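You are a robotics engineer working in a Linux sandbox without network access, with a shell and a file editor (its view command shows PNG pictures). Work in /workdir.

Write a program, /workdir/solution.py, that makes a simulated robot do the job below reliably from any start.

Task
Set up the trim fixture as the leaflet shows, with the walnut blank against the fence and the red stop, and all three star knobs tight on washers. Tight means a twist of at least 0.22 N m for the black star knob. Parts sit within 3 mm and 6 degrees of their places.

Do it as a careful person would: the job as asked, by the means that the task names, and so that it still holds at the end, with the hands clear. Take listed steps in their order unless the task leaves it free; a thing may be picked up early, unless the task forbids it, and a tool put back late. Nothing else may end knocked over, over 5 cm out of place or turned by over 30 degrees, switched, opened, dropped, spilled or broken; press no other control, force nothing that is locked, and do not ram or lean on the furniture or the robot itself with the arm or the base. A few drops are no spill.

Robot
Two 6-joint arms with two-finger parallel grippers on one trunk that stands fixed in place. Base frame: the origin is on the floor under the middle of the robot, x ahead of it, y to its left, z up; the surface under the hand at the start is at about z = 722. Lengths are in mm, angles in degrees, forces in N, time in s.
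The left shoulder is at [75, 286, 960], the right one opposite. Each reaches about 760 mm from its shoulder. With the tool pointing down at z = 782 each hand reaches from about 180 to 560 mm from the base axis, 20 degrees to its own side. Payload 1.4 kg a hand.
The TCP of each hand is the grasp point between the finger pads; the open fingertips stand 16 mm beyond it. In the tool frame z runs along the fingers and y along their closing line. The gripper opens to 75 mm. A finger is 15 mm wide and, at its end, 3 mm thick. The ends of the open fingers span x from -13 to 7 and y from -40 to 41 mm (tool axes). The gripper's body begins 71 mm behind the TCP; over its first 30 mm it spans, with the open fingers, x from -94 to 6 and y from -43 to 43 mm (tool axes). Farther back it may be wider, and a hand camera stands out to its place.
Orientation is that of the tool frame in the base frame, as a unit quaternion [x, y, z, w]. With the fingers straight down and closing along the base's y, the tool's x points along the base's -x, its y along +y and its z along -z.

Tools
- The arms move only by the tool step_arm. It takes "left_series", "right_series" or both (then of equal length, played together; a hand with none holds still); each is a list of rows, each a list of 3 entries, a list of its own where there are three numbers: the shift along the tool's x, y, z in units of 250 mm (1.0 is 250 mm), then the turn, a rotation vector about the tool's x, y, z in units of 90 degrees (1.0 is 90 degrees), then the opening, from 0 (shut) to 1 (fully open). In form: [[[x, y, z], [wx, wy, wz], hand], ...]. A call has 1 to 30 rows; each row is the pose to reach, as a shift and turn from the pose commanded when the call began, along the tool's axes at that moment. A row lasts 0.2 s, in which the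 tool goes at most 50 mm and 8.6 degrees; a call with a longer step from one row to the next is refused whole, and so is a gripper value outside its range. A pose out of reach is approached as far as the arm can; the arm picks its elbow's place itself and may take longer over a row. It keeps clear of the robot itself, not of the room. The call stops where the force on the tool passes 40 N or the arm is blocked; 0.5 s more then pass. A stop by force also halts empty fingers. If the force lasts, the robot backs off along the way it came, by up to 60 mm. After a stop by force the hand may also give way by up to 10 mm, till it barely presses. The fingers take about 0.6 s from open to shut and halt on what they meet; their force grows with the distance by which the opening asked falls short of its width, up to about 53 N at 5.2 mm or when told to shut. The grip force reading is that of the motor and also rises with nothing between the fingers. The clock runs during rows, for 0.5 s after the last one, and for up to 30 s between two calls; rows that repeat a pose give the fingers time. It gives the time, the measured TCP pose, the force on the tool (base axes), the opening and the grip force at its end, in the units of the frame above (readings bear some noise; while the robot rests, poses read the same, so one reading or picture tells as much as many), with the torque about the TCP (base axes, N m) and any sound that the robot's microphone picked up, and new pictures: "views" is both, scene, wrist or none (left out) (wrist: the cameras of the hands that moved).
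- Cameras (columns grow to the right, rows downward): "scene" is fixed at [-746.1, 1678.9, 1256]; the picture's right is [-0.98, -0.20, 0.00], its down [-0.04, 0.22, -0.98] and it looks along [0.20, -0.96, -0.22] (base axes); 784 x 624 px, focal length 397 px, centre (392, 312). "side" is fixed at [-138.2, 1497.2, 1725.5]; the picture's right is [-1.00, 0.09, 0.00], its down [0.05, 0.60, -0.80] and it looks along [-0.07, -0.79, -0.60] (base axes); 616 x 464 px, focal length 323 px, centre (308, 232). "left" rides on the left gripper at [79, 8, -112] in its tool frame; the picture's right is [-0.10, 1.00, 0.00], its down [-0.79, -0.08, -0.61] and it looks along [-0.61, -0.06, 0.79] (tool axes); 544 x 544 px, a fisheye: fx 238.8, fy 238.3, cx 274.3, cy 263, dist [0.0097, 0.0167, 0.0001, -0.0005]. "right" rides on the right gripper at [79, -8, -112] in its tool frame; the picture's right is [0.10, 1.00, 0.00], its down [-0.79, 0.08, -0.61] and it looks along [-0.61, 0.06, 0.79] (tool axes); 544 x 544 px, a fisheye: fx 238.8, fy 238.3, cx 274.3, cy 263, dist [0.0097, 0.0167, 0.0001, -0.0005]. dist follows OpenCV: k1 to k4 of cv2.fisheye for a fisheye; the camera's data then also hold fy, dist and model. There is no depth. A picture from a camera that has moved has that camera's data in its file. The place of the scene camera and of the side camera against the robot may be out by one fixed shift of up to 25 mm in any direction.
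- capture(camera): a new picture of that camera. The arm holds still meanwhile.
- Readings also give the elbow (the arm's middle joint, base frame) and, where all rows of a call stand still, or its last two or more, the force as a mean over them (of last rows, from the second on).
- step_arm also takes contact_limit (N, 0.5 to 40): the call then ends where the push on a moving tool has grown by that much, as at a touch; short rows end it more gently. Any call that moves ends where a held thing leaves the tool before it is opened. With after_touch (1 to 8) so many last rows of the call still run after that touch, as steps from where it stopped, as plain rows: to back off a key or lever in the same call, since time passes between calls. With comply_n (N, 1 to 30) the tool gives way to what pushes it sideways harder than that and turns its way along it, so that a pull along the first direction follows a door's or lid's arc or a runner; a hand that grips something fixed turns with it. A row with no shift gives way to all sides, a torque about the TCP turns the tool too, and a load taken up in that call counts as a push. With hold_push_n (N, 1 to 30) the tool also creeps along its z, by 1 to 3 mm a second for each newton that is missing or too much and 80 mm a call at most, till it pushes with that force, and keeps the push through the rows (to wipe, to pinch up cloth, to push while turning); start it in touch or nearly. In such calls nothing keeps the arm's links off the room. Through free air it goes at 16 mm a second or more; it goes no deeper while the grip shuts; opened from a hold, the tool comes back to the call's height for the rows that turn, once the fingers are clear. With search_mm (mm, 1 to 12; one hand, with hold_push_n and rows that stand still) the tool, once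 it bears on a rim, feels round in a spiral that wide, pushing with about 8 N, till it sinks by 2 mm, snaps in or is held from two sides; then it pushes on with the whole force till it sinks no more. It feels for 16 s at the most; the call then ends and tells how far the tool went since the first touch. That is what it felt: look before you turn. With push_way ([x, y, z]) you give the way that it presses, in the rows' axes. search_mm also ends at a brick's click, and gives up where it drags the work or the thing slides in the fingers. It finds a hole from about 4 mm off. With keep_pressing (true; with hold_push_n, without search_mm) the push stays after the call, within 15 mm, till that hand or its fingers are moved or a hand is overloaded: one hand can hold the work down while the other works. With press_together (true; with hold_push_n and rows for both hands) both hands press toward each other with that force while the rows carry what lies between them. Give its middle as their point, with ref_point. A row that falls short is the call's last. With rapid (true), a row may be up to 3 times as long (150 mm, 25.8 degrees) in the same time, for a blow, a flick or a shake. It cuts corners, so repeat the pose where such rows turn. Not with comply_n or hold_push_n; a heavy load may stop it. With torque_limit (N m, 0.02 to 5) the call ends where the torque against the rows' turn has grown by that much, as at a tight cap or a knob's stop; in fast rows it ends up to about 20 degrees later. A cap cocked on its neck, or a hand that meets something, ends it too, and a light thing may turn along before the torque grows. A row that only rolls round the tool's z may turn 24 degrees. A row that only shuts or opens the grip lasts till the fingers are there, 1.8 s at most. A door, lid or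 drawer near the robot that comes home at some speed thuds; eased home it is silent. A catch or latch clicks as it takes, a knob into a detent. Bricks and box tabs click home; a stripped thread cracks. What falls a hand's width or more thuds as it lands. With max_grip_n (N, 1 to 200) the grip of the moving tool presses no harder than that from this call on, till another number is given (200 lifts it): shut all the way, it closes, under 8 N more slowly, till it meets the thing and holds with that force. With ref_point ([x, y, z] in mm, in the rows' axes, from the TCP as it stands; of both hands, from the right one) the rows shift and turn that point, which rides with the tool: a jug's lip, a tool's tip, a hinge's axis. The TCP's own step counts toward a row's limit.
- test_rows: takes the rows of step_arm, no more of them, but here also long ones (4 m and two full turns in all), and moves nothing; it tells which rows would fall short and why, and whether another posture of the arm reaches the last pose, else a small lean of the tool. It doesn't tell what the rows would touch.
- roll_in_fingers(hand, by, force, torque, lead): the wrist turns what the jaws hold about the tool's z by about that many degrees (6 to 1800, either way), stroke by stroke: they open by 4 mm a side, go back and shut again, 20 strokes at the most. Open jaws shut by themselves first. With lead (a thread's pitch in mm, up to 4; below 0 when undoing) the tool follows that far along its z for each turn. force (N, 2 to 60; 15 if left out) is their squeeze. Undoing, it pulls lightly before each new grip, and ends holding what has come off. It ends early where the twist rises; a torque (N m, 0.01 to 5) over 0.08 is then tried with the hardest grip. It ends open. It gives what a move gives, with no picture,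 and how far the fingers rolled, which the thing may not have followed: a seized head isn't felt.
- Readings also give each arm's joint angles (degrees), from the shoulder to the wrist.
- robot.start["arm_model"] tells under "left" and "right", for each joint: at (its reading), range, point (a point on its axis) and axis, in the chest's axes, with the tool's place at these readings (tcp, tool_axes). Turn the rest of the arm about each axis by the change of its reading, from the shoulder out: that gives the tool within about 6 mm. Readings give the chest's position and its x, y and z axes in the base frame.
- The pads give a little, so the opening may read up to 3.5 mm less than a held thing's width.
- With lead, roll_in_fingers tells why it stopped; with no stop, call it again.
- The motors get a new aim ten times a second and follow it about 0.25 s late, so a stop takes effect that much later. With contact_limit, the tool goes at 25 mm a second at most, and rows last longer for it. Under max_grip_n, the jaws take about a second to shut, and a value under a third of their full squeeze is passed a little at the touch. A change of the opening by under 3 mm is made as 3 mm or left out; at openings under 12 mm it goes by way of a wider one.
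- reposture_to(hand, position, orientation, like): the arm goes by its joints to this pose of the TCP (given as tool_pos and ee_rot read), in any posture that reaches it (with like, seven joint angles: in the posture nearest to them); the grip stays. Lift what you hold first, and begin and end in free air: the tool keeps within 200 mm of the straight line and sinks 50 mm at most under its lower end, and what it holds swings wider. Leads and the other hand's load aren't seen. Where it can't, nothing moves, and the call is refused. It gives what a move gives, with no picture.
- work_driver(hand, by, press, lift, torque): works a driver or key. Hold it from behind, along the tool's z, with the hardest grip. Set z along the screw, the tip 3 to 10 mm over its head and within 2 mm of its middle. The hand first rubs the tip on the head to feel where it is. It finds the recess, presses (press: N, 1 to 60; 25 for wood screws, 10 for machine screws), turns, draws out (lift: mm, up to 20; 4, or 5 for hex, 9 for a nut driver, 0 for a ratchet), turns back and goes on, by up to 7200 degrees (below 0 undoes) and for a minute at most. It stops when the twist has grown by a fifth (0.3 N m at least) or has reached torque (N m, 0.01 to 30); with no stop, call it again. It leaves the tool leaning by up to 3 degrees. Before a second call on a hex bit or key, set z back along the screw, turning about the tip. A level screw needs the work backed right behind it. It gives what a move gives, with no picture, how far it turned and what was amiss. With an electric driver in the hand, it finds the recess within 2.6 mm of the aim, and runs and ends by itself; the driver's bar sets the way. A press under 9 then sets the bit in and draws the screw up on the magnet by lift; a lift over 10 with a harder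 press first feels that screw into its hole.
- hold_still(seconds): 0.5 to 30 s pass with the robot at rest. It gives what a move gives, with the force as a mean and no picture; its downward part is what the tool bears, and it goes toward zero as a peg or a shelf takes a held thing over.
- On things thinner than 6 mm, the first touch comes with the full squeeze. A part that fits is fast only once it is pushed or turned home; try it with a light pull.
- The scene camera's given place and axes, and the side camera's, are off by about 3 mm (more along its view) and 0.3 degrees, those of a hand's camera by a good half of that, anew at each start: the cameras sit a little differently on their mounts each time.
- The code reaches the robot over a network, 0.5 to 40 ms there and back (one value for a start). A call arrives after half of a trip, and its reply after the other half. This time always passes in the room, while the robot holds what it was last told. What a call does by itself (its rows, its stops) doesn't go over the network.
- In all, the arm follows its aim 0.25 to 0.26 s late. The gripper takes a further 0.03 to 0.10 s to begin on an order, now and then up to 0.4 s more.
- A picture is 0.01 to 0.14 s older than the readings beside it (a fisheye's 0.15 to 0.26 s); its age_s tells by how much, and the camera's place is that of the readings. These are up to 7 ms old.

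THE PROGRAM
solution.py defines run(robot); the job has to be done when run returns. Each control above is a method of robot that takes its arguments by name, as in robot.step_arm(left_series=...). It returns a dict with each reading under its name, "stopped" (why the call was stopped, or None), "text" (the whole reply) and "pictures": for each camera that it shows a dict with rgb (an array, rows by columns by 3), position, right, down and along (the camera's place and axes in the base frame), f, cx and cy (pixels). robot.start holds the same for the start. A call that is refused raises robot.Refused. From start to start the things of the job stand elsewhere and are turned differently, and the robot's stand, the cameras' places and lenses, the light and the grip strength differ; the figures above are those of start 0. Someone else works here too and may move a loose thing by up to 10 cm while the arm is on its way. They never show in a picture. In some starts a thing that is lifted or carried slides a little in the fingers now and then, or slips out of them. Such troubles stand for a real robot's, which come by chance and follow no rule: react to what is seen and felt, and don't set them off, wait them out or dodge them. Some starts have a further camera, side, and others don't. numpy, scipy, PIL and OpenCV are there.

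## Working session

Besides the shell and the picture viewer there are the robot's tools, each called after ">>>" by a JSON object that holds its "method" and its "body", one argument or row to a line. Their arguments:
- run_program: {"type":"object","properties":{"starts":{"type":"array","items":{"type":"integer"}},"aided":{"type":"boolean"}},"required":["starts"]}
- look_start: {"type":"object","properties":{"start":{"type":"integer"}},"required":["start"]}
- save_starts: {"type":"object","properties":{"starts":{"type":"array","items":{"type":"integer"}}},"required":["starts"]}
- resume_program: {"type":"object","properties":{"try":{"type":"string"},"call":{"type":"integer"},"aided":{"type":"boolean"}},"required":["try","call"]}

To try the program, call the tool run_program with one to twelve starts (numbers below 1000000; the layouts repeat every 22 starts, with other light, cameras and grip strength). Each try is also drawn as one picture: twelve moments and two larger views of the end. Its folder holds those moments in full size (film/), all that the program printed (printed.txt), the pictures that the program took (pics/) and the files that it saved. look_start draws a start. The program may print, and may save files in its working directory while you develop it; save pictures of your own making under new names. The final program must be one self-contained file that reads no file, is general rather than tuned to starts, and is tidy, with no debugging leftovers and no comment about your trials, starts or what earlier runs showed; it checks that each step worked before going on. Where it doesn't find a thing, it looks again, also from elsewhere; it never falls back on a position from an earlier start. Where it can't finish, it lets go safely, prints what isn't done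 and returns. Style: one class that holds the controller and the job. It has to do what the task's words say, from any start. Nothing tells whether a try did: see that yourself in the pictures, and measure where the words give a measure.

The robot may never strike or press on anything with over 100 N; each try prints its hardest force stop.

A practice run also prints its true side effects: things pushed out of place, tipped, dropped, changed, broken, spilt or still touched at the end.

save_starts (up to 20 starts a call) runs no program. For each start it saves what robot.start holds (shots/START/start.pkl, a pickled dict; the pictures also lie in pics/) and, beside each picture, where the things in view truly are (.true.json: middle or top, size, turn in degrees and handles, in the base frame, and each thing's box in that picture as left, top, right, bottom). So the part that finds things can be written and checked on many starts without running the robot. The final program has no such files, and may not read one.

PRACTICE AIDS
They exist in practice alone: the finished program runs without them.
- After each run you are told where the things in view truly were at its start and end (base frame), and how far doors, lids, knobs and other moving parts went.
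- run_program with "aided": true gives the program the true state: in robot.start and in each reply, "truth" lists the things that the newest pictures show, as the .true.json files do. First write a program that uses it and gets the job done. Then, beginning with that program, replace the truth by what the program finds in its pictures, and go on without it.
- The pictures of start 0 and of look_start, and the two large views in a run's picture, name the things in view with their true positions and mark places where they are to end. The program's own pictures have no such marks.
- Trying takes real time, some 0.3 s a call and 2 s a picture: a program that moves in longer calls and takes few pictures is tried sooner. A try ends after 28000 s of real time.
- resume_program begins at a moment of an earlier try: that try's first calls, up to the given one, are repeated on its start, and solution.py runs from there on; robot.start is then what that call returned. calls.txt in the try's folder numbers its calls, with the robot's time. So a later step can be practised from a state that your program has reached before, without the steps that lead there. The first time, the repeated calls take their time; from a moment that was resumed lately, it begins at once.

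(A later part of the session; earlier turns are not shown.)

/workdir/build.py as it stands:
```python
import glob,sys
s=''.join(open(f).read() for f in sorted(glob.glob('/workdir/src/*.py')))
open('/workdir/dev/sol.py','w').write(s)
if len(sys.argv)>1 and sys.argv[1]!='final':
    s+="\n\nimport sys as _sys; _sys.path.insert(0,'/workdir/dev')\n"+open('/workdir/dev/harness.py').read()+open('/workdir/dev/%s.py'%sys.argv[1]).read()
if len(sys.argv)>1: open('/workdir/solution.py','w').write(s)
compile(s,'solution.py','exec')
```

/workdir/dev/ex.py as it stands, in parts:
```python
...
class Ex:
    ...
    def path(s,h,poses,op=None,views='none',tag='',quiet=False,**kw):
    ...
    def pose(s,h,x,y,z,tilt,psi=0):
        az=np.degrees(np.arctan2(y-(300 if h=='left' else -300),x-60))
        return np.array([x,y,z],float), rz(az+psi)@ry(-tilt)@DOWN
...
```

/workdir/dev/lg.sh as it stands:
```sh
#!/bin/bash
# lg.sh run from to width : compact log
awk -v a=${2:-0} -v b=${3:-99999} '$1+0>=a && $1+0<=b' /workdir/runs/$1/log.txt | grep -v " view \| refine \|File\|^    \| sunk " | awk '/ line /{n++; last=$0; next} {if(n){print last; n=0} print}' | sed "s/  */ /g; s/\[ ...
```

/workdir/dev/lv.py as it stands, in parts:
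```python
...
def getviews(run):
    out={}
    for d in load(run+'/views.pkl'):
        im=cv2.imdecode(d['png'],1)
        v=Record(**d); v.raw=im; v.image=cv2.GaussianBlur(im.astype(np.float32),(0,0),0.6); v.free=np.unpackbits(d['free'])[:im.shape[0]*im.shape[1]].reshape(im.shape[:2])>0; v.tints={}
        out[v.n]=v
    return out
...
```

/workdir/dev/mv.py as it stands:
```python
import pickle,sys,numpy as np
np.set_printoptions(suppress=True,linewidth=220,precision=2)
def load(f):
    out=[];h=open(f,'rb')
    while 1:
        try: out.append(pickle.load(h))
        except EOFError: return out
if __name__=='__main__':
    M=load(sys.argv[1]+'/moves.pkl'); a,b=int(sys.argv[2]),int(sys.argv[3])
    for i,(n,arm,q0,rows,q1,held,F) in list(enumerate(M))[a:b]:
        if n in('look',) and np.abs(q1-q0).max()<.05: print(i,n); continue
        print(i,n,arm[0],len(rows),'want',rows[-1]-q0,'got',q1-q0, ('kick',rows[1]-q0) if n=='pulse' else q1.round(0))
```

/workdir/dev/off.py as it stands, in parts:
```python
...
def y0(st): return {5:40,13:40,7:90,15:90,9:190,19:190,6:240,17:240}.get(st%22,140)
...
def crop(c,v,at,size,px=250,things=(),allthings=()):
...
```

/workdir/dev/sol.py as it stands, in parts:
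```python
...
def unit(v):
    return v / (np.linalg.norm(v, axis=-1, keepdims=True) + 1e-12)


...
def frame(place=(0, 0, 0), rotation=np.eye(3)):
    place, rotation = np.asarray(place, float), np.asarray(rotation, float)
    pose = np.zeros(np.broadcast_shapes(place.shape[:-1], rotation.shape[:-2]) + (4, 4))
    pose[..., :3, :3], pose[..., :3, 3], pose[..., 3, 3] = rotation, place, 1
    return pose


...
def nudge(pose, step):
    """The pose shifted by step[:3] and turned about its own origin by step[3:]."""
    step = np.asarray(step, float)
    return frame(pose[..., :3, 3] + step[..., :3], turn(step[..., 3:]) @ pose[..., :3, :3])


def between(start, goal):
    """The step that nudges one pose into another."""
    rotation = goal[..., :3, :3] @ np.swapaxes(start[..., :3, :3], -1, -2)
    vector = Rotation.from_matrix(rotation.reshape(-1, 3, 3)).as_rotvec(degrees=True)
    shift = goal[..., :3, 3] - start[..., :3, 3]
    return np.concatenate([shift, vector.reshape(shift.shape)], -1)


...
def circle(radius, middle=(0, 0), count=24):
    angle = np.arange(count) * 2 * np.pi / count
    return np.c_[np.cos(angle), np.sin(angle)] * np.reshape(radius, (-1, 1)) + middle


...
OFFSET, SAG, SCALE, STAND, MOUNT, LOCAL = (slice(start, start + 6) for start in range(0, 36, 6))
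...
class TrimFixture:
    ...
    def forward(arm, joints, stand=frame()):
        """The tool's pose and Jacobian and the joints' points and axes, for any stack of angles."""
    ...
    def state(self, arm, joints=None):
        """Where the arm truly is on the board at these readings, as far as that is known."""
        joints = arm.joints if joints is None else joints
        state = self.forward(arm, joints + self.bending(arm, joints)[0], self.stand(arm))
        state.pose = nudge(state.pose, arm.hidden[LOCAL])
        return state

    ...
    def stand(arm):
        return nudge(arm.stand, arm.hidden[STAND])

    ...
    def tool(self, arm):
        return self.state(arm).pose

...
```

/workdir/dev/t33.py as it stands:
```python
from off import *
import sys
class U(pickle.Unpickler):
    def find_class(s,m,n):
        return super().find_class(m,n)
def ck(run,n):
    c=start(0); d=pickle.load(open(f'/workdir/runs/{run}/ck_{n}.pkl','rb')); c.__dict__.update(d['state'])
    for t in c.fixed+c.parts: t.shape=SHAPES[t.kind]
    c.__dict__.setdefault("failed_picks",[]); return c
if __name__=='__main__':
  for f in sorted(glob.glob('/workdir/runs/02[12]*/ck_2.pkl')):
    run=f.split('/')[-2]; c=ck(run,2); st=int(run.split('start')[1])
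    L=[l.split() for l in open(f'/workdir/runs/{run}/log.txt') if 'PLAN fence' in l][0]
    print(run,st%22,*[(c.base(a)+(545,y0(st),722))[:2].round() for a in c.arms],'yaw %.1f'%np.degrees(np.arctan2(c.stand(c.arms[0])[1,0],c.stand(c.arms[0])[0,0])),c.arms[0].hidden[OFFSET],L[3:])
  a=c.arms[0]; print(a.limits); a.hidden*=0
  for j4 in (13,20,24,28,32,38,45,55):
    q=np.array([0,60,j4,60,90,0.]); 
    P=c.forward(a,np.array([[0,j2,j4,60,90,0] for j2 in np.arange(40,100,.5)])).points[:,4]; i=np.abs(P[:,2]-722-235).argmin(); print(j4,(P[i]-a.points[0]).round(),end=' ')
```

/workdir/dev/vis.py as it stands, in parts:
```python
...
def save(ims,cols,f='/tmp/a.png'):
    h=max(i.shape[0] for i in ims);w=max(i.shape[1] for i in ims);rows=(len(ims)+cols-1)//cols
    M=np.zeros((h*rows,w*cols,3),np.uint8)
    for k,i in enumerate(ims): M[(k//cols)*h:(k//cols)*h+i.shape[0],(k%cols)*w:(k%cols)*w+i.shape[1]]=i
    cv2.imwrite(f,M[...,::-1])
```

```bash
cd /workdir/dev; export OMP_NUM_THREADS=1 OPENBLAS_NUM_THREADS=1; cat > /tmp/q.py <<'EOF'
import sys; sys.path.insert(0,'/workdir/dev')
from t33 import *
from lv import getviews
run=sys.argv[1]
V=getviews('/workdir/runs/'+run); c=ck(run,2)
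J=sorted(glob.glob('/workdir/runs/%s/pics/*.json'%run),key=lambda f:int(f.split('/')[-1].split('_')[0]))
J=[(f,json.load(open(f))) for f in J if 'true' not in f and ('left' in f or 'right' in f)]
P=np.array([j['position'] for f,j in J])
for n in range(int(sys.argv[2]),int(sys.argv[3])):
    v=V[n]; a=c.arms[v.arm=='right']; cam=c.forward(a,v.joints).pose@a.mount
    i=np.linalg.norm(P-cam[:3,3],axis=1).argmin()
    rd=c.stand(a)@cam; st=c.state(a,v.joints).pose@nudge(a.mount,a.hidden[MOUNT])
    print(n,v.joints.round(1),'json-fk',P[i]-cam[:3,3],'read',rd[:3,3],'true-model',between(st,v.pose))
EOF
python3 /tmp/q.py 025_start278 50 73; python3 /tmp/q.py 025_start300 60 70
```

```text
50 [ 42.   42.9 102.1  58.2 108.8 -47.5] json-fk [ 0.3  -0.12 -0.11] read [-231.74   51.38  212.53] true-model [ 1.65 -1.7   0.44 -0.22  0.25  0.11]
51 [ 42.   49.3 103.1  50.5 109.1 -47.7] json-fk [-0.14 -0.21 -0.05] read [-232.04   52.51  168.06] true-model [ 1.51 -1.73  0.51 -0.23  0.25  0.1 ]
52 [ 4.  71.5 33.9 79.1 67.5 92.8] json-fk [ 0.22 -0.07 -0.03] read [ -9.61 -12.7  244.83] true-model [-7.91  2.04 -1.7   0.2   0.07  0.14]
53 [ 4.  74.6 30.3 80.1 67.1 92.9] json-fk [-0.23  0.04 -0.1 ] read [ -6.03 -13.73 234.66] true-model [-16.45   3.38  -2.37   0.1   -0.13   0.19]
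54 [ 4.3 84.7 18.4 84.8 65.6 93.2] json-fk [-0.04 -0.04  0.15] read [ -0.54 -16.37 200.48] true-model [-30.47   4.49   8.92  -0.16  -2.51   0.04]
55 [ 4.1 86.8 16.9 85.4 63.7 93.6] json-fk [ 0.07 -0.08  0.08] read [  0.98 -14.54 192.47] true-model [-39.91   6.5    0.58  -0.17  -1.28   0.44]
56 [ 4.  80.9 26.6 78.5 63.3 93.5] json-fk [-0.12 -0.05 -0.07] read [  1.22 -13.47 203.32] true-model [-39.89   6.05   0.11   0.01  -0.71   0.29]
57 [ 3.9 85.6 19.8 84.1 62.6 93.8] json-fk [-0.06 -0.01  0.1 ] read [  1.52 -12.41 193.05] true-model [-33.47   5.33  -0.19  -0.13  -0.75   0.24]
58 [ 4.1 83.7 21.4 79.9 64.3 93.6] json-fk [ 0.2   0.44 -0.03] read [  4.26 -14.89 198.92] true-model [-40.11   5.42  -1.49  -0.01  -0.25   0.17]
59 [ 4.  81.5 24.9 78.6 63.8 93.4] json-fk [ 0.09 -0.12 -0.  ] read [  2.59 -14.11 204.28] true-model [-38.54   5.    -5.96   0.07   0.13   0.13]
60 [ 4.1 81.3 25.5 78.  64.2 93.5] json-fk [ 0.23 -0.1   0.06] read [  2.67 -14.44 202.32] true-model [-40.06   5.21  -4.77   0.     0.14   0.16]
61 [ 39.2  50.4  93.2  58.4 109.7 -50.2] json-fk [ 0.1  -0.25  0.21] read [-197.66   46.05  191.3 ] true-model [ 1.29 -1.96 -0.32 -0.31  0.14 -0.25]
62 [ 42.3  50.7 101.2  53.  110.  -46.2] json-fk [ 0.17 -0.17  0.01] read [-232.52   48.77  170.09] true-model [ 1.4  -1.42 -0.14 -0.28  0.17  0.18]
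63 [ 28.6  19.9 114.5  42.6  85.8 -26.4] json-fk [-0.17 -0.16 -0.08] read [-285.82  101.05  222.65] true-model [ 1.48 -1.69  1.68 -0.01  0.43  0.01]
64 [ 20.3  21.5 112.7  43.2  94.9  25.1] json-fk [ 0.11 -0.08 -0.27] read [-315.46   43.62  221.47] true-model [ 1.24  1.16  0.32 -0.11  0.15 -0.26]
65 [ 41.3  43.1 101.9  58.3 109.1 -47.4] json-fk [-0.02 -0.23  0.24] read [-229.99   54.48  212.5 ] true-model [ 1.82 -1.62  0.06 -0.25  0.14  0.13]
66 [ 42.1  49.8 102.8  50.8 109.5 -47. ] json-fk [ 0.59 -0.5  -0.1 ] read [-233.27   52.2   167.29] true-model [ 1.52 -1.8   0.07 -0.31  0.16  0.05]
67 [ 3.8 70.4 36.7 76.8 67.1 93.4] json-fk [ 0.01 -0.17  0.16] read [ -9.07 -11.7  242.85] true-model [-6.47  1.74 -1.5   0.17 -0.08  0.11]
68 [ 4.1 73.4 34.5 74.4 65.3 92.7] json-fk [-0.07  0.04  0.15] read [ -4.73 -13.93 230.32] true-model [-10.38   2.33  -1.42   0.1    0.01   0.03]
69 [ 4.1 74.2 33.7 73.8 65.  92.9] json-fk [ 0.17 -0.06  0.04] read [ -2.72 -14.45 227.36] true-model [-11.31   2.5   -1.63   0.05  -0.01   0.15]
70 [ 4.  73.8 34.5 72.8 64.8 92.9] json-fk [ 0.12 -0.05 -0.07] read [ -2.27 -13.67 227.77] true-model [-11.07   2.    -1.72   0.04  -0.09   0.12]
71 [ 4.1 78.3 33.2 70.6 65.  92.8] json-fk [-0.16 -0.14  0.18] read [ -0.02 -14.57 193.96] true-model [-12.89   2.54  -0.59   0.01  -0.16   0.15]
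72 [ 4.  73.9 30.6 75.6 64.9 92.8] json-fk [ 0.05 -0.    0.12] read [ -0.74 -14.03 243.71] true-model [-12.7    2.31  -1.53   0.11   0.36  -0.11]
60 [ 41.9  49.6 102.1  51.6 108.1 -47.3] json-fk [ 0.69 -0.21 -0.29] read [-229.05   64.76  166.3 ] true-model [-0.76 -1.13  1.57  0.03  0.03 -0.34]
61 [ 4.  69.4 38.  76.6 68.  94. ] json-fk [ 0.15 -0.07  0.31] read [ -4.51  10.01 241.09] true-model [-5.12  0.23 -0.53  0.2   0.3   0.25]
62 [ 4.3 72.9 34.3 74.7 66.2 93.2] json-fk [0.01 0.18 0.09] read [  1.46   7.6  230.78] true-model [-9.48  0.51 -0.83  0.19  0.33  0.12]
63 [ 4.2 74.3 33.4 74.  65.6 93.6] json-fk [ 0.09 -0.11 -0.03] read [  4.55   7.81 224.44] true-model [-10.92   0.19  -0.71   0.17   0.28   0.13]
64 [ 4.1 74.8 32.4 74.6 65.5 93.5] json-fk [-0.07 -0.04 -0.23] read [  5.18   8.67 224.25] true-model [-12.17  -0.49  -0.9    0.16   0.35   0.07]
65 [ 4.2 78.1 25.6 78.1 65.8 93.6] json-fk [-0.06 -0.19  0.08] read [  9.2    7.86 224.68] true-model [-22.8    0.52  -1.79   0.16   0.15   0.06]
66 [ 4.2 81.  22.3 78.8 65.6 93.8] json-fk [ 0.04 -0.27 -0.01] read [ 11.75   7.66 213.5 ] true-model [-35.06   1.53  -2.23   0.21   0.21   0.04]
67 [ 3.2 81.1 27.3 77.2 61.3 92.8] json-fk [-0.15 -0.23  0.02] read [  8.4   17.71 201.45] true-model [-30.01   0.66  -0.5    0.15  -0.06  -0.02]
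68 [ 3.2 84.9 19.5 80.4 61.2 92.9] json-fk [0.29 0.2  0.07] read [ 12.46  18.03 201.35] true-model [-35.84   1.03   0.09   0.12   0.21  -0.06]
69 [ 3.2 84.8 19.4 77.9 61.4 92.6] json-fk [-0.05 -0.06  0.04] read [ 14.42  17.36 202.1 ] true-model [-37.06   1.61   3.     0.16   0.02  -0.03]
```

```bash
cd /workdir/dev; export OMP_NUM_THREADS=1 OPENBLAS_NUM_THREADS=1; cat > /tmp/q.py <<'EOF'
import sys; sys.path.insert(0,'/workdir/dev')
from t33 import *
from mv import load
from plot import *
R=[]
for f in sorted(glob.glob('/workdir/runs/02[245]*/ck_3.pkl')):
    run=f.split('/')[-2]; c=ck(run,3); st=int(run.split('start')[1])
    for d in load('/workdir/runs/%s/views.pkl'%run):
        v=Record(**d); a=c.arms[v.arm=='right']
        if v.n<10 or (v.pose==v.before).all(): continue
        S=c.state(a,v.joints); cam=c.forward(a,v.joints).pose@a.mount
        m=S.pose@nudge(a.mount,a.hidden[MOUNT]); rad=unit((S.points[4]-S.points[0])*(1,1,0))
        e=between(m,v.pose); t=between(cam,frame((545,y0(st),722))@v.pose)
        R.append([st,v.arm=='right',*v.joints,e[:3]@rad,e[2],t[:3]@rad,np.linalg.norm(c.forward(a,v.joints).points[4]-c.forward(a,v.joints).points[1])])
R=np.array(R); np.save('/tmp/R.npy',R)
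for lo,hi in zip([0,24,28,31,34,37,40,43,46,50,55,60,70,90],[24,28,31,34,37,40,43,46,50,55,60,70,90,150]):
    m=(R[:,4]>=lo)&(R[:,4]<hi)
    if m.any(): print(lo,hi,m.sum(),'radial model err %.1f +- %.1f  min %.1f max %.1f'%(R[m,8].mean(),R[m,8].std(),R[m,8].min(),R[m,8].max()),'true-read %.1f +- %.1f'%(R[m,10].mean(),R[m,10].std()),'dist %.0f'%R[m,11].mean())
for st in np.unique(R[:,0]):
  for ar in (0,1):
    m=(R[:,0]==st)&(R[:,4]<40)&(R[:,1]==ar)
    if m.any():
        o=np.argsort(R[m,4])[::max(1,m.sum()//5)]; print(int(st),ar,' '.join('%.0f:%.1f(%.0f)'%tuple(x) for x in R[m][o][:,[4,8,10]]))
EOF
python3 /tmp/q.py
```

```text
0 24 24 radial model err -26.6 +- 8.4  min -39.3 max -7.6 true-read -48.5 +- 9.1 dist 554
24 28 11 radial model err -18.6 +- 8.9  min -26.9 max -0.0 true-read -42.4 +- 13.3 dist 548
28 31 5 radial model err -7.9 +- 8.4  min -20.2 max 0.0 true-read -28.0 +- 12.6 dist 551
31 34 19 radial model err -1.0 +- 3.8  min -11.0 max 4.7 true-read -15.0 +- 11.4 dist 557
34 37 21 radial model err 0.6 +- 2.1  min -6.2 max 6.0 true-read -13.2 +- 11.1 dist 553
37 40 77 radial model err 0.9 +- 1.1  min -0.5 max 4.0 true-read -7.1 +- 7.9 dist 560
40 43 85 radial model err 0.3 +- 1.4  min -1.5 max 6.6 true-read -3.8 +- 4.4 dist 558
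43 46 277 radial model err 0.3 +- 1.3  min -2.3 max 7.7 true-read -2.7 +- 3.5 dist 557
46 50 438 radial model err 0.3 +- 1.3  min -2.1 max 9.9 true-read -2.1 +- 4.9 dist 550
50 55 730 radial model err 0.3 +- 1.2  min -1.5 max 11.7 true-read -1.3 +- 4.5 dist 540
55 60 1031 radial model err 0.7 +- 1.7  min -1.5 max 11.6 true-read -2.1 +- 5.0 dist 529
60 70 1534 radial model err 0.4 +- 1.3  min -3.0 max 9.5 true-read -2.2 +- 4.7 dist 510
70 90 1294 radial model err 0.2 +- 1.2  min -17.3 max 8.9 true-read -0.6 +- 5.0 dist 476
90 150 1250 radial model err 0.3 +- 1.3  min -4.2 max 7.2 true-read -1.5 +- 3.9 dist 397
242 0 39:0.1(-3) 40:-0.2(-3)
242 1 39:-0.0(-5)
245 0 39:0.1(-1) 39:0.5(-1)
250 0 38:-0.2(-6)
251 0 35:-0.6(-2) 38:-0.5(-2) 39:-0.5(-2) 40:-0.0(-1)
253 0 39:-0.2(-4)
254 0 39:-0.1(-3)
254 1 30:-0.0(-4) 32:0.6(-3) 33:0.9(-3) 33:1.0(-3) 34:0.7(-3) 36:1.1(-3) 37:1.2(-2) 37:1.5(-2)
256 0 17:-27.4(-43) 18:-12.9(-34) 21:-33.9(-50) 23:-26.5(-42) 26:-22.9(-43) 32:-0.7(-15)
270 0 37:-0.3(-5)
271 0 33:0.2(-7) 34:0.0(-7) 37:2.4(-5) 37:1.7(-5) 38:2.2(-5) 39:3.1(-4)
272 1 39:0.0(3)
277 0 37:0.1(1)
278 0 17:-26.2(-58) 21:-26.7(-59) 27:-26.8(-58) 31:-4.0(-22) 34:4.7(-25) 37:6.0(-24)
278 1 38:-0.0(-4)
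280 0 39:0.5(-12)
280 1 34:0.0(-3) 39:0.1(-3) 39:-0.1(-3) 39:-0.1(-3) 39:-0.0(-3)
283 0 38:0.3(-3)
285 0 37:0.7(1) 39:1.0(1)
289 0 39:0.3(-3)
297 0 35:-0.4(-9)
298 0 35:-0.0(-3) 39:0.7(-2)
300 0 19:-26.8(-58) 27:-20.3(-51) 36:-0.0(-29) 38:1.6(-27) 38:1.7(-27) 39:2.2(-13)
305 0 38:-0.2(-5)
306 0 40:-0.1(-2)
306 1 33:0.1(-5) 37:0.7(-4) 38:0.5(-5) 39:0.9(-4) 39:0.6(-5) 40:0.7(-4)
```

```bash
cd /workdir; cat > solution.py <<'EOF'
from PIL import Image
def run(robot):
    r=robot.hold_still(seconds=1)
    print(r['text'])
    for cam in ('scene','side'):
        try:
            p=robot.capture(camera=cam)['pictures'][cam]; Image.fromarray(p['rgb']).save('my_%s.png'%cam)
        except Exception as e: print(e)
EOF
```

```text
(no output)
```

>>> {"method": "resume_program", "body": {
  "try": "025_start278",
  "call": 224,
  "aided": true
}}

```text
start 278: the program ran to its end; ended at 452 s after 3 calls; force stops 0; side effects: tj fence is still touched; tj pin0 is still touched; picture: runs/026_start278/film.png
truly, at the start (base frame, mm): brass dowel pin middle [460.0, -183.0, 759.0], turned -90.0 degrees; brass dowel pin middle [460.0, -227.0, 759.0], turned -90.0 degrees; beech fence bar middle [545.0, 345.0, 749.0], turned 0.0 degrees; red stop block middle [652.0, 124.0, 742.0], turned -71.0 degrees; walnut edging blank middle [545.0, 405.0, 744.0], turned 0.0 degrees; yellow featherboard middle [501.0, 533.0, 742.0], turned -105.0 degrees; thick steel washer middle [460.0, -122.0, 743.0], turned -90.0 degrees; thick steel washer middle [515.0, -122.0, 743.0], turned -90.0 degrees; thick steel washer middle [570.0, -122.0, 743.0], turned -90.0 degrees; black star knob middle [366.0, -54.0, 737.0], turned -138.0 degrees; black star knob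 middle [510.0, -195.0, 746.0], turned 57.0 degrees; black star knob middle [629.0, -239.0, 746.0], turned -25.0 degrees; studded fixture plate middle [510.0, 140.0, 759.0], turned -90.0 degrees; fixture parts board middle [545.0, 140.0, 735.0], turned -90.0 degrees
truly, at the end (base frame, mm): brass dowel pin middle [558.0, 40.0, 764.0], turned -74.0 degrees; beech fence bar middle [526.0, 142.0, 776.0], turned 90.0 degrees; red stop block middle [652.0, 124.0, 742.0], turned -71.0 degrees; walnut edging blank middle [545.0, 405.0, 744.0], turned 0.0 degrees; yellow featherboard middle [501.0, 533.0, 742.0], turned -105.0 degrees; thick steel washer middle [460.0, -122.0, 743.0], turned -90.0 degrees; thick steel washer middle [515.0, -122.0, 743.0], turned -90.0 degrees; thick steel washer middle [570.0, -122.0, 743.0], turned -90.0 degrees; black star knob middle [366.0, -54.0, 737.0], turned -138.0 degrees; black star knob middle [574.0, -194.0, 746.0], turned 59.0 degrees; black star knob middle [629.0, -239.0, 746.0], turned -25.0 degrees; studded fixture plate middle [510.0, 140.0, 759.0], turned -90.0 degrees; fixture parts board middle [545.0, 140.0, 735.0], turned -90.0 degrees; trim fixture leaflet middle [820.0, 140.0, 855.0], turned -90.0 degrees
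time: 452.1
left_tool_pos: [564.4, 150.9, 779.9]
left_ee_rot: [0.693, -0.683, 0.109, 0.205]
left_contact_force: [-5.0, 0.7, 2.5]
left_mean force: [-4.44, 0.42, 2.98]
left_torque: [0.41, -0.21, 0.01]
left_width: 29.7
left_grip_force: 58.1
left_joint angles: [4.1, 82.1, 0.0, 24.8, 79.4, 63.8, 93.4]
left_elbow: [341.0, 280.0, 996.1]
right_tool_pos: [323.7, -437.5, 974.7]
right_ee_rot: [0.038, 0.999, -0.002, 0.021]
right_contact_force: [-0.5, 0.1, 1.2]
right_mean force: [0.06, 0.44, 0.04]
right_torque: [0.02, -0.03, 0.01]
right_width: 16.8
right_grip_force: 0.0
right_joint angles: [-25.0, 12.4, 0.0, 91.7, 73.7, 89.2, -20.6]
right_elbow: [129.1, -332.1, 1218.1]
chest position: [0.0, 0.0, 960.1]
chest axes: [[1.0, 0.0, 0.0], [0.0, 1.0, 0.0], [0.0, 0.0, 1.0]]
```

```bash
cd /workdir/runs/026_start278; ls . pics; python3 -c "
from PIL import Image
import glob
ims=[Image.open(f) for f in sorted(glob.glob('my_*.png'))]
a=ims[0]; print(a.size)
a.crop((130,150,470,420)).resize((1190,945),Image.LANCZOS).save('/tmp/a.png')"
```

```text
.:
calls.txt
film
film.png
my_scene.png
my_side.png
pics
printed.txt
solution.py

pics:
261_left.json
261_left.png
263_scene.json
263_scene.png
264_side.json
264_side.png
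(784, 624)
```

View /tmp/a.png

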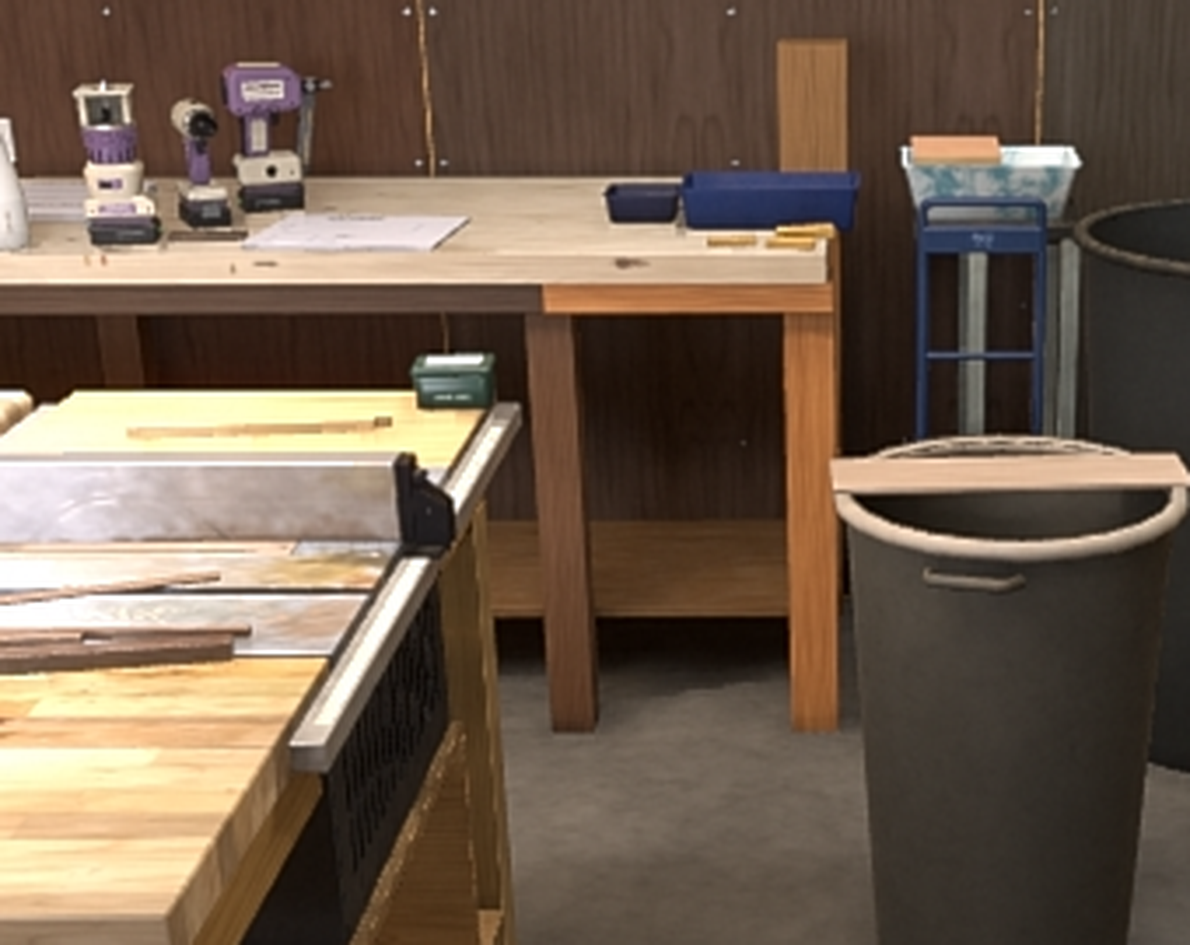

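View /workdir/runs/026_start278/film.png

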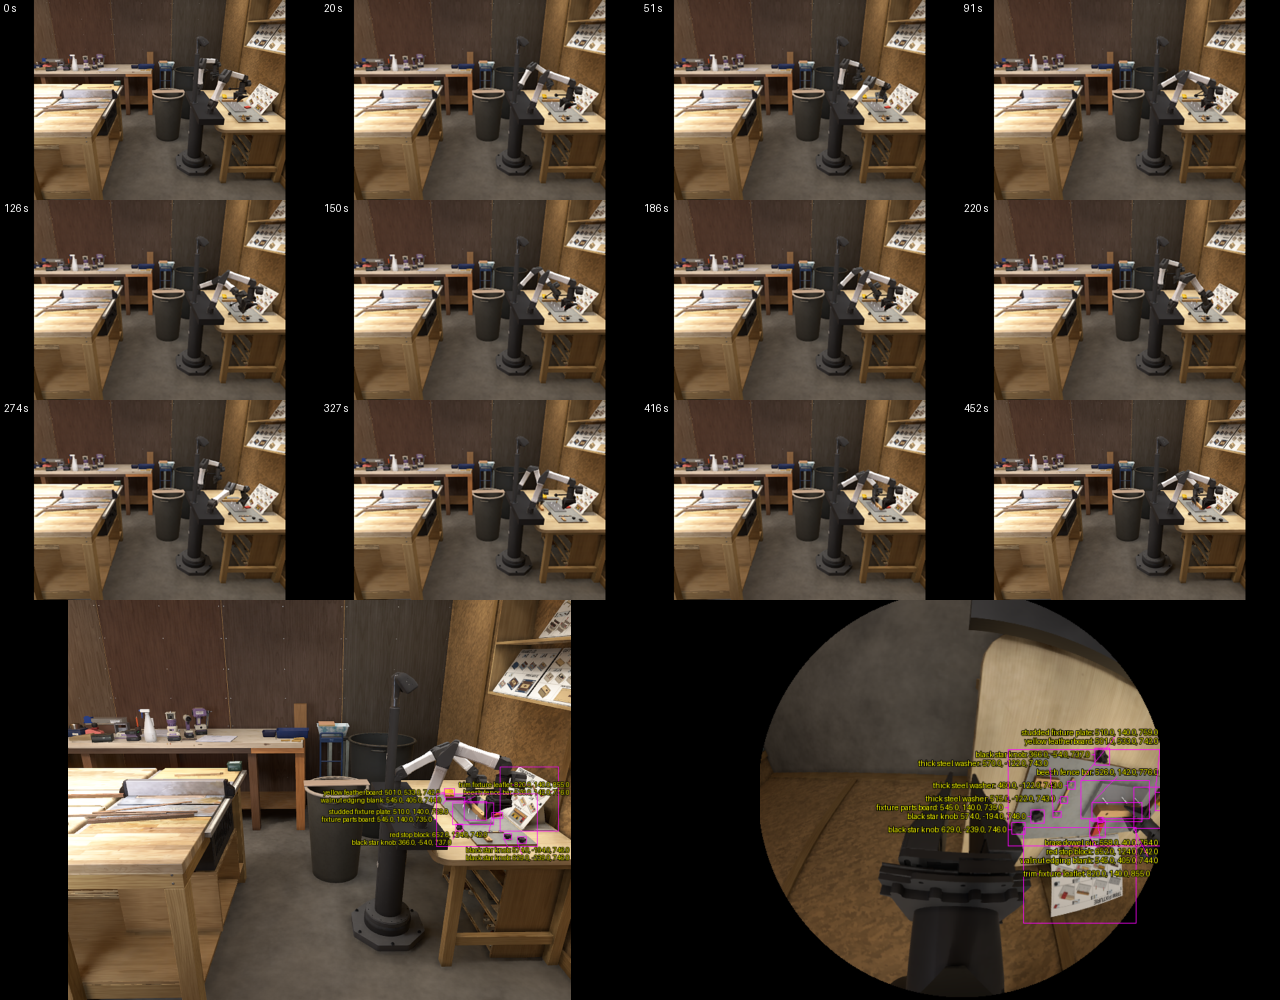

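```bash
cd /workdir/dev; cat > /tmp/q.py <<'EOF'
import sys; sys.path.insert(0,'/workdir/dev')
from t33 import *
c=ck('025_start278',2); a=c.arms[0]
S=c.forward(a,np.array([4.1,82.1,24.8,79.4,63.8,93.4])); P=np.vstack([S.points,S.pose[:3,3]]); print(P)
ims=[]
for n,f in (('scene','263'),('side','264')):
    j=json.load(open(f'/workdir/runs/026_start278/pics/{f}_{n}.json')); im=cv2.imread(f'/workdir/runs/026_start278/pics/{f}_{n}.png')
    L=(P-j['position'])@np.array([j['right'],j['down'],j['along']]).T; uv=L[:,:2]/L[:,2:]*j['f']+(j['cx'],j['cy'])
    m=uv.mean(0).astype(int); r=int(np.ptp(uv,axis=0).max()*.75); s=600/(2*r)
    im=cv2.resize(cv2.getRectSubPix(im,(2*r,2*r),tuple(map(float,m))),(600,600),interpolation=cv2.INTER_CUBIC); q=((uv-m+r)*s).astype(np.int32)
    cv2.polylines(im,[q],False,(0,255,0),1)
    for p in q: cv2.circle(im,tuple(map(int,p)),3,(0,0,255),-1)
    ims.append(im)
cv2.imwrite('/tmp/a.png',np.hstack(ims))
EOF
python3 /tmp/q.py
```

```text
[[ 60.  300.  919.2]
 [ 79.9 298.6 960.1]
 [340.8 279.8 996.4]
 [592.  261.8 982.5]
 [623.1 259.7 904.6]
 [579.4 247.2 877.5]
 [564.3 150.7 779.7]]
```

View /tmp/a.png

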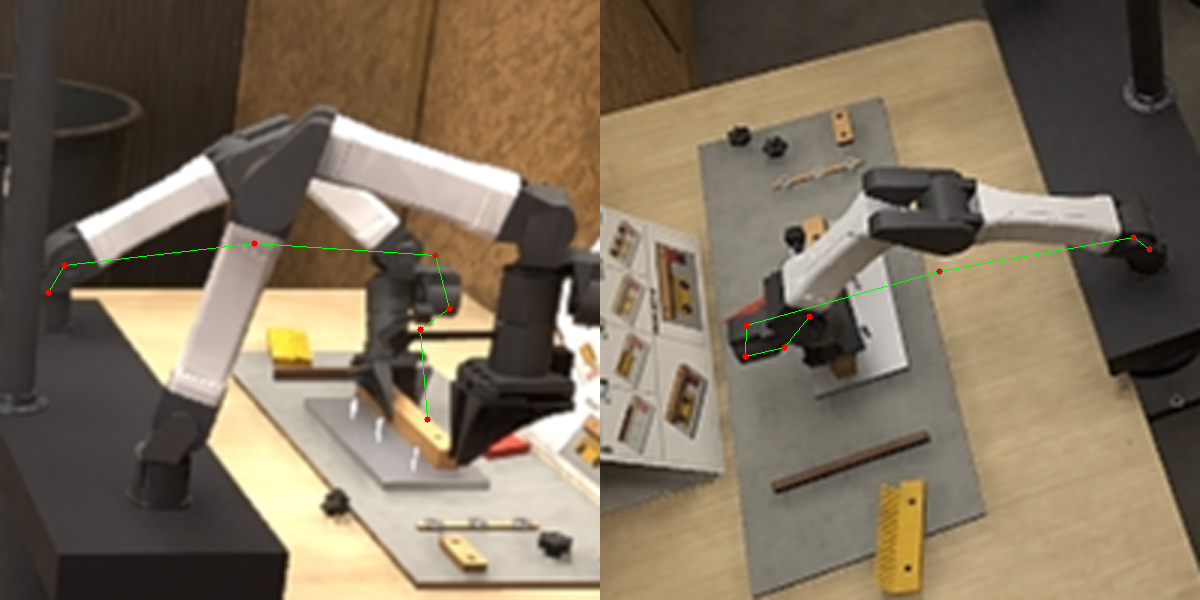

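```bash
cd /workdir; python3 build.py e6; dev/lg.sh 025_start306 636 760 170 | head -40; cd dev;  export OMP_NUM_THREADS=1 OPENBLAS_NUM_THREADS=1; cat > mw.py <<'EOF'
from t33 import *
from lv import getviews
from mv import load
run,n,k=sys.argv[1],int(sys.argv[2]),int(sys.argv[3])
V=getviews('/workdir/runs/'+run); v=V[n]; c=ck(run,max(int(f.split('_')[-1][:-4]) for f in glob.glob('/workdir/runs/%s/ck_*.pkl'%run))); a=c.arms[v.arm=='right']
M=load('/workdir/runs/%s/moves.pkl'%run)
i=[i for i,x in enumerate(M) if np.abs(x[2]-v.joints).max()<.02]
T=v.tool@np.linalg.inv(c.state(a,v.joints).pose); print(v.tool[:3,3],'z',v.tool[:3,2],'y',v.tool[:3,1])
np.set_printoptions(precision=1)
for x in M[i[0]:i[0]+k]: print(x[0],len(x[3]),'want',x[3][-1]-x[2],'got',x[4]-x[2],'q',x[4].round(0),'F',x[6],(T@c.state(a,x[4]).pose)[:3,3])
EOF
awk '$1>=590 && $1<=640 && /view/' ../runs/025_start306/log.txt
```

```text
637 entered [-0.4 -0. -11.4 -0.1 0.1 0.2] [3.8 3.4 -0.3]
640 SEAT washer 0.38 [-0. 0.2 0.2 -0.7 0.3 0. ]
640 seat-truth 1 [-59.4 -9.7 46.6] ([-60, -10, 46], -63, 0)
640 == CKPT 8 t=1144 real=2239 cpu=115
648 fetch washer [-30.4 -261.9 25. ] [((0.33), [-18.3, -271, 13.6])]
648 PLAN washer right 8.9 4.01 1
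650 hover washer 0.2
650 hover-truth [-17.9 -271.2 13.7] ([-20, -272, 19], -104, 27)
658 gripped 11.5 [-0.2 -6.6 -3. -1. 0.3 1.9]
658 MISHAP the jaws missed the washer
668 fetch washer [-17.9 -271.2 25. ] []
672 fetch washer [-80. -220. 12.] []
676 fetch washer [90. -220. 12.] []
680 fetch washer [-80. -440. 12.] []
684 fetch washer [90. -440. 12.] []
688 fetch washer [-270. -220. 12.] []
693 fetch washer [-80. 0. 12.] []
697 fetch washer [90. 0. 12.] []
702 fetch washer [-270. -440. 12.] []
707 fetch washer [-270. 0. 12.] []
711 fetch washer [-80. 220. 12.] []
715 fetch washer [90. 220. 12.] []
719 fetch washer [-270. 220. 12.] []
723 fetch washer [-80. 440. 12.] []
727 fetch washer [90. 440. 12.] []
731 fetch washer [-270. 440. 12.] []
731 MISHAP no loose washer is to be seen
740 fetch washer [-85. -262. 21.5] []
744 fetch washer [-80. -220. 12.] []
748 fetch washer [-80. -440. 12.] []
752 fetch washer [90. -220. 12.] []
756 fetch washer [-270. -220. 12.] []
760 fetch washer [90. -440. 12.] []
590   view 159 r 244/405 [ 0.7 -0.4  0.4  0.   0.   0. ]
593   view 160 l 196/326 [ 0.1  0.4 -0.7 -0.2 -0.1 -0.1]
609   view 161 r 139/292 [-0.3  0.1 -0.2  0.1 -0.  -0. ]
611   view 162 r 212/388 [ 0.7 -0.1  0.3  0.   0.   0. ]
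613   view 163 r 89/220 [ 0.2 -0.8 -0.3 -0.  -0.1 -0.1]
615   view 164 r 170/313 [-0.5 -0.1  0.5 -0.   0.  -0.2]
617   view 165 r 160/299 [ 0.4 -0.8  0.3  0.1  0.  -0. ]
621   view 166 r 118/252 [-0.2  0.4  0.1  0.  -0.1 -0.1]
624   view 167 r 123/320 [-0.4  1.   0.4  0.   0.1  0.4]
626   view 168 r 111/268 [-0.3 -0.1 -1.4  0.1 -0.2 -0.2]
631   view 169 r 110/258 [ 0.3 -0.5 -0.4  0.1 -0.2 -0. ]
635   view 170 r 108/267 [-0.2 -0.2 -0.1  0.  -0.1 -0. ]
637   view 171 r 110/250 [-0.1  0.6 -0.4  0.  -0.   0.1]
640   view 172 r 127/328 [ 1.1 -0.6  1.2 -0.1  0.1  0.1]
```

```bash
cd /workdir/dev; export OMP_NUM_THREADS=1 OPENBLAS_NUM_THREADS=1; python3 mw.py 025_start306 160 9; python3 mw.py 025_start306 175 9;  python3 lv.py 025_start306 160 161 162 173 174 175 176 177 178 179 size=90 at=-25,-266,20 px=250 ov=0 cols=5
```

```text
[ -38.34 -257.26   74.94] z [ 0.49 -0.28 -0.82] y [0.5  0.87 0.  ]
follow 10 want [ 0.   3.6  2.6 -6.4 -0.   0. ] got [ 0.   3.4  2.8 -6.3 -0.   0.1] q [45. 68. 53. 23. 97. 15.] F [-1.3  2.  -0.1] [ -38.4 -256.9   34.3]
pulse 4 want [ 0.   0.2  0.  -0.5  0.   0. ] got [ 0.1  0.6 -0.1 -0.1  0.1 -0. ] q [45. 69. 53. 23. 97. 15.] F [ 0.3 -1.1 -1. ] [ -39.8 -256.4   28.3]
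pulse 4 want [ 0.  -0.4  0.  -0.3  0.3  0. ] got [-0.  -0.1 -0.  -0.2  0.2  0. ] q [45. 69. 53. 23. 98. 15.] F [0.4 0.6 0.3] [ -38.5 -256.8   29.5]
pulse 4 want [ 0.  -0.4  0.   0.   0.   0. ] got [ 0.   0.  -0.1  0.  -0.   0. ] q [45. 69. 53. 23. 97. 15.] F [ 3.4 -2.7  0. ] [ -38.5 -257.1   29.5]
pulse 4 want [ 0.  -0.3  0.   0.   0.1  0. ] got [ 0.  -0.1  0.2 -0.2 -0.  -0. ] q [45. 69. 53. 23. 97. 15.] F [ 2.3 -1.8 -1.4] [ -39.  -257.1   29. ]
pulse 4 want [ 0.  -0.4  0.   0.   0.2  0. ] got [-0.1 -0.9  0.3 -0.2  0.3 -0. ] q [45. 68. 53. 22. 98. 15.] F [-0.2  0.   0.6] [ -36.  -258.    37.2]
follow 9 want [-0.1 -3.8 -3.   6.8 -0.  -0. ] got [-0.1 -3.6 -2.6  6.7 -0.   0. ] q [45. 64. 50. 29. 98. 15.] F [-0.4  0.7 -0.3] [ -36.8 -257.    79.2]
follow 21 want [-65.4 -52.   42.   44.   -8.4 -35.7] got [-65.3 -51.9  42.1  44.1  -8.6 -35.6] q [-21.  12.  92.  73.  89. -21.] F [ 0.7 -0.7 -1.1] [-212.7  274.4  250.5]
follow 17 want [ 47.3  42.9 -35.8 -32.6  15.3  52.7] got [ 47.4  42.9 -35.2 -32.7  15.3  52.9] q [ 23.  55.  58.  45. 107.  30.] F [-0.7 -1.  -0.3] [ 25.5 -19.7 109.9]
[ -23.35 -271.02   71.53] z [ 0.4   0.11 -0.91] y [-0.26  0.97 -0.  ]
pulse 4 want [ 0.   0.   0.  -0.6  0.6  0. ] got [ 0.  -0.   0.  -0.7  0.6 -0. ] q [20. 48. 81. 28. 94.  4.] F [ 0.6  0.2 -0.3] [ -20.3 -271.4   72.5]
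follow 10 want [-0.3  4.9  1.6 -6.4 -0.8 -0. ] got [-0.2  4.7  1.7 -5.9 -0.7  0. ] q [20. 53. 83. 22. 93.  4.] F [ 0.6 -0.4  2. ] [ -21.9 -271.7   30.8]
pulse 4 want [ 0.   0.4  0.  -0.6  0.2  0. ] got [ 0.   0.1 -0.  -0.4  0.1  0. ] q [20. 53. 83. 22. 93.  4.] F [-0.4  0.1  1.9] [ -20.5 -271.1   30.6]
pulse 4 want [ 0.   0.3  0.  -0.2  0.2  0. ] got [ 0.   0.  -0.  -0.1  0.1 -0. ] q [20. 53. 83. 22. 93.  4.] F [-0.1  0.1  1.3] [ -20.2 -270.9   30.6]
pulse 4 want [ 0.   0.3  0.  -0.1  0.3  0. ] got [ 0.  0. -0. -0. -0.  0.] q [20. 53. 83. 22. 93.  4.] F [ 0.9 -0.2  2.5] [ -20.2 -270.6   30.6]
pulse 4 want [ 0.   0.3  0.  -0.1  0.4  0. ] got [ 0.  0. -0. -0.  0. -0.] q [20. 53. 83. 22. 93.  4.] F [-0.6 -0.1  2.6] [ -20.2 -270.4   30.6]
pulse 4 want [ 0.   0.3  0.  -0.1  0.4  0. ] got [-0.  -0.   0.  -0.1  0.  -0. ] q [20. 53. 83. 22. 93.  4.] F [0.5 0.6 2. ] [ -20.1 -270.4   30.6]
follow 9 want [-0. -5. -2.  7. -0. -0.] got [ 0.  -4.8 -1.6  6.9 -0.1  0. ] q [21. 48. 81. 28. 93.  5.] F [-1.1  0.2 -0.5] [ -22.2 -266.9   73. ]
follow 9 want [ -0.3   8.9 -29.5  28.4   7.8  23.8] got [ -0.3   8.6 -28.4  27.8   7.9  23.7] q [ 20.  57.  53.  56. 101.  29.] F [-4.8 -1.5 -1.2] [  -1.1 -267.4  118.9]
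```

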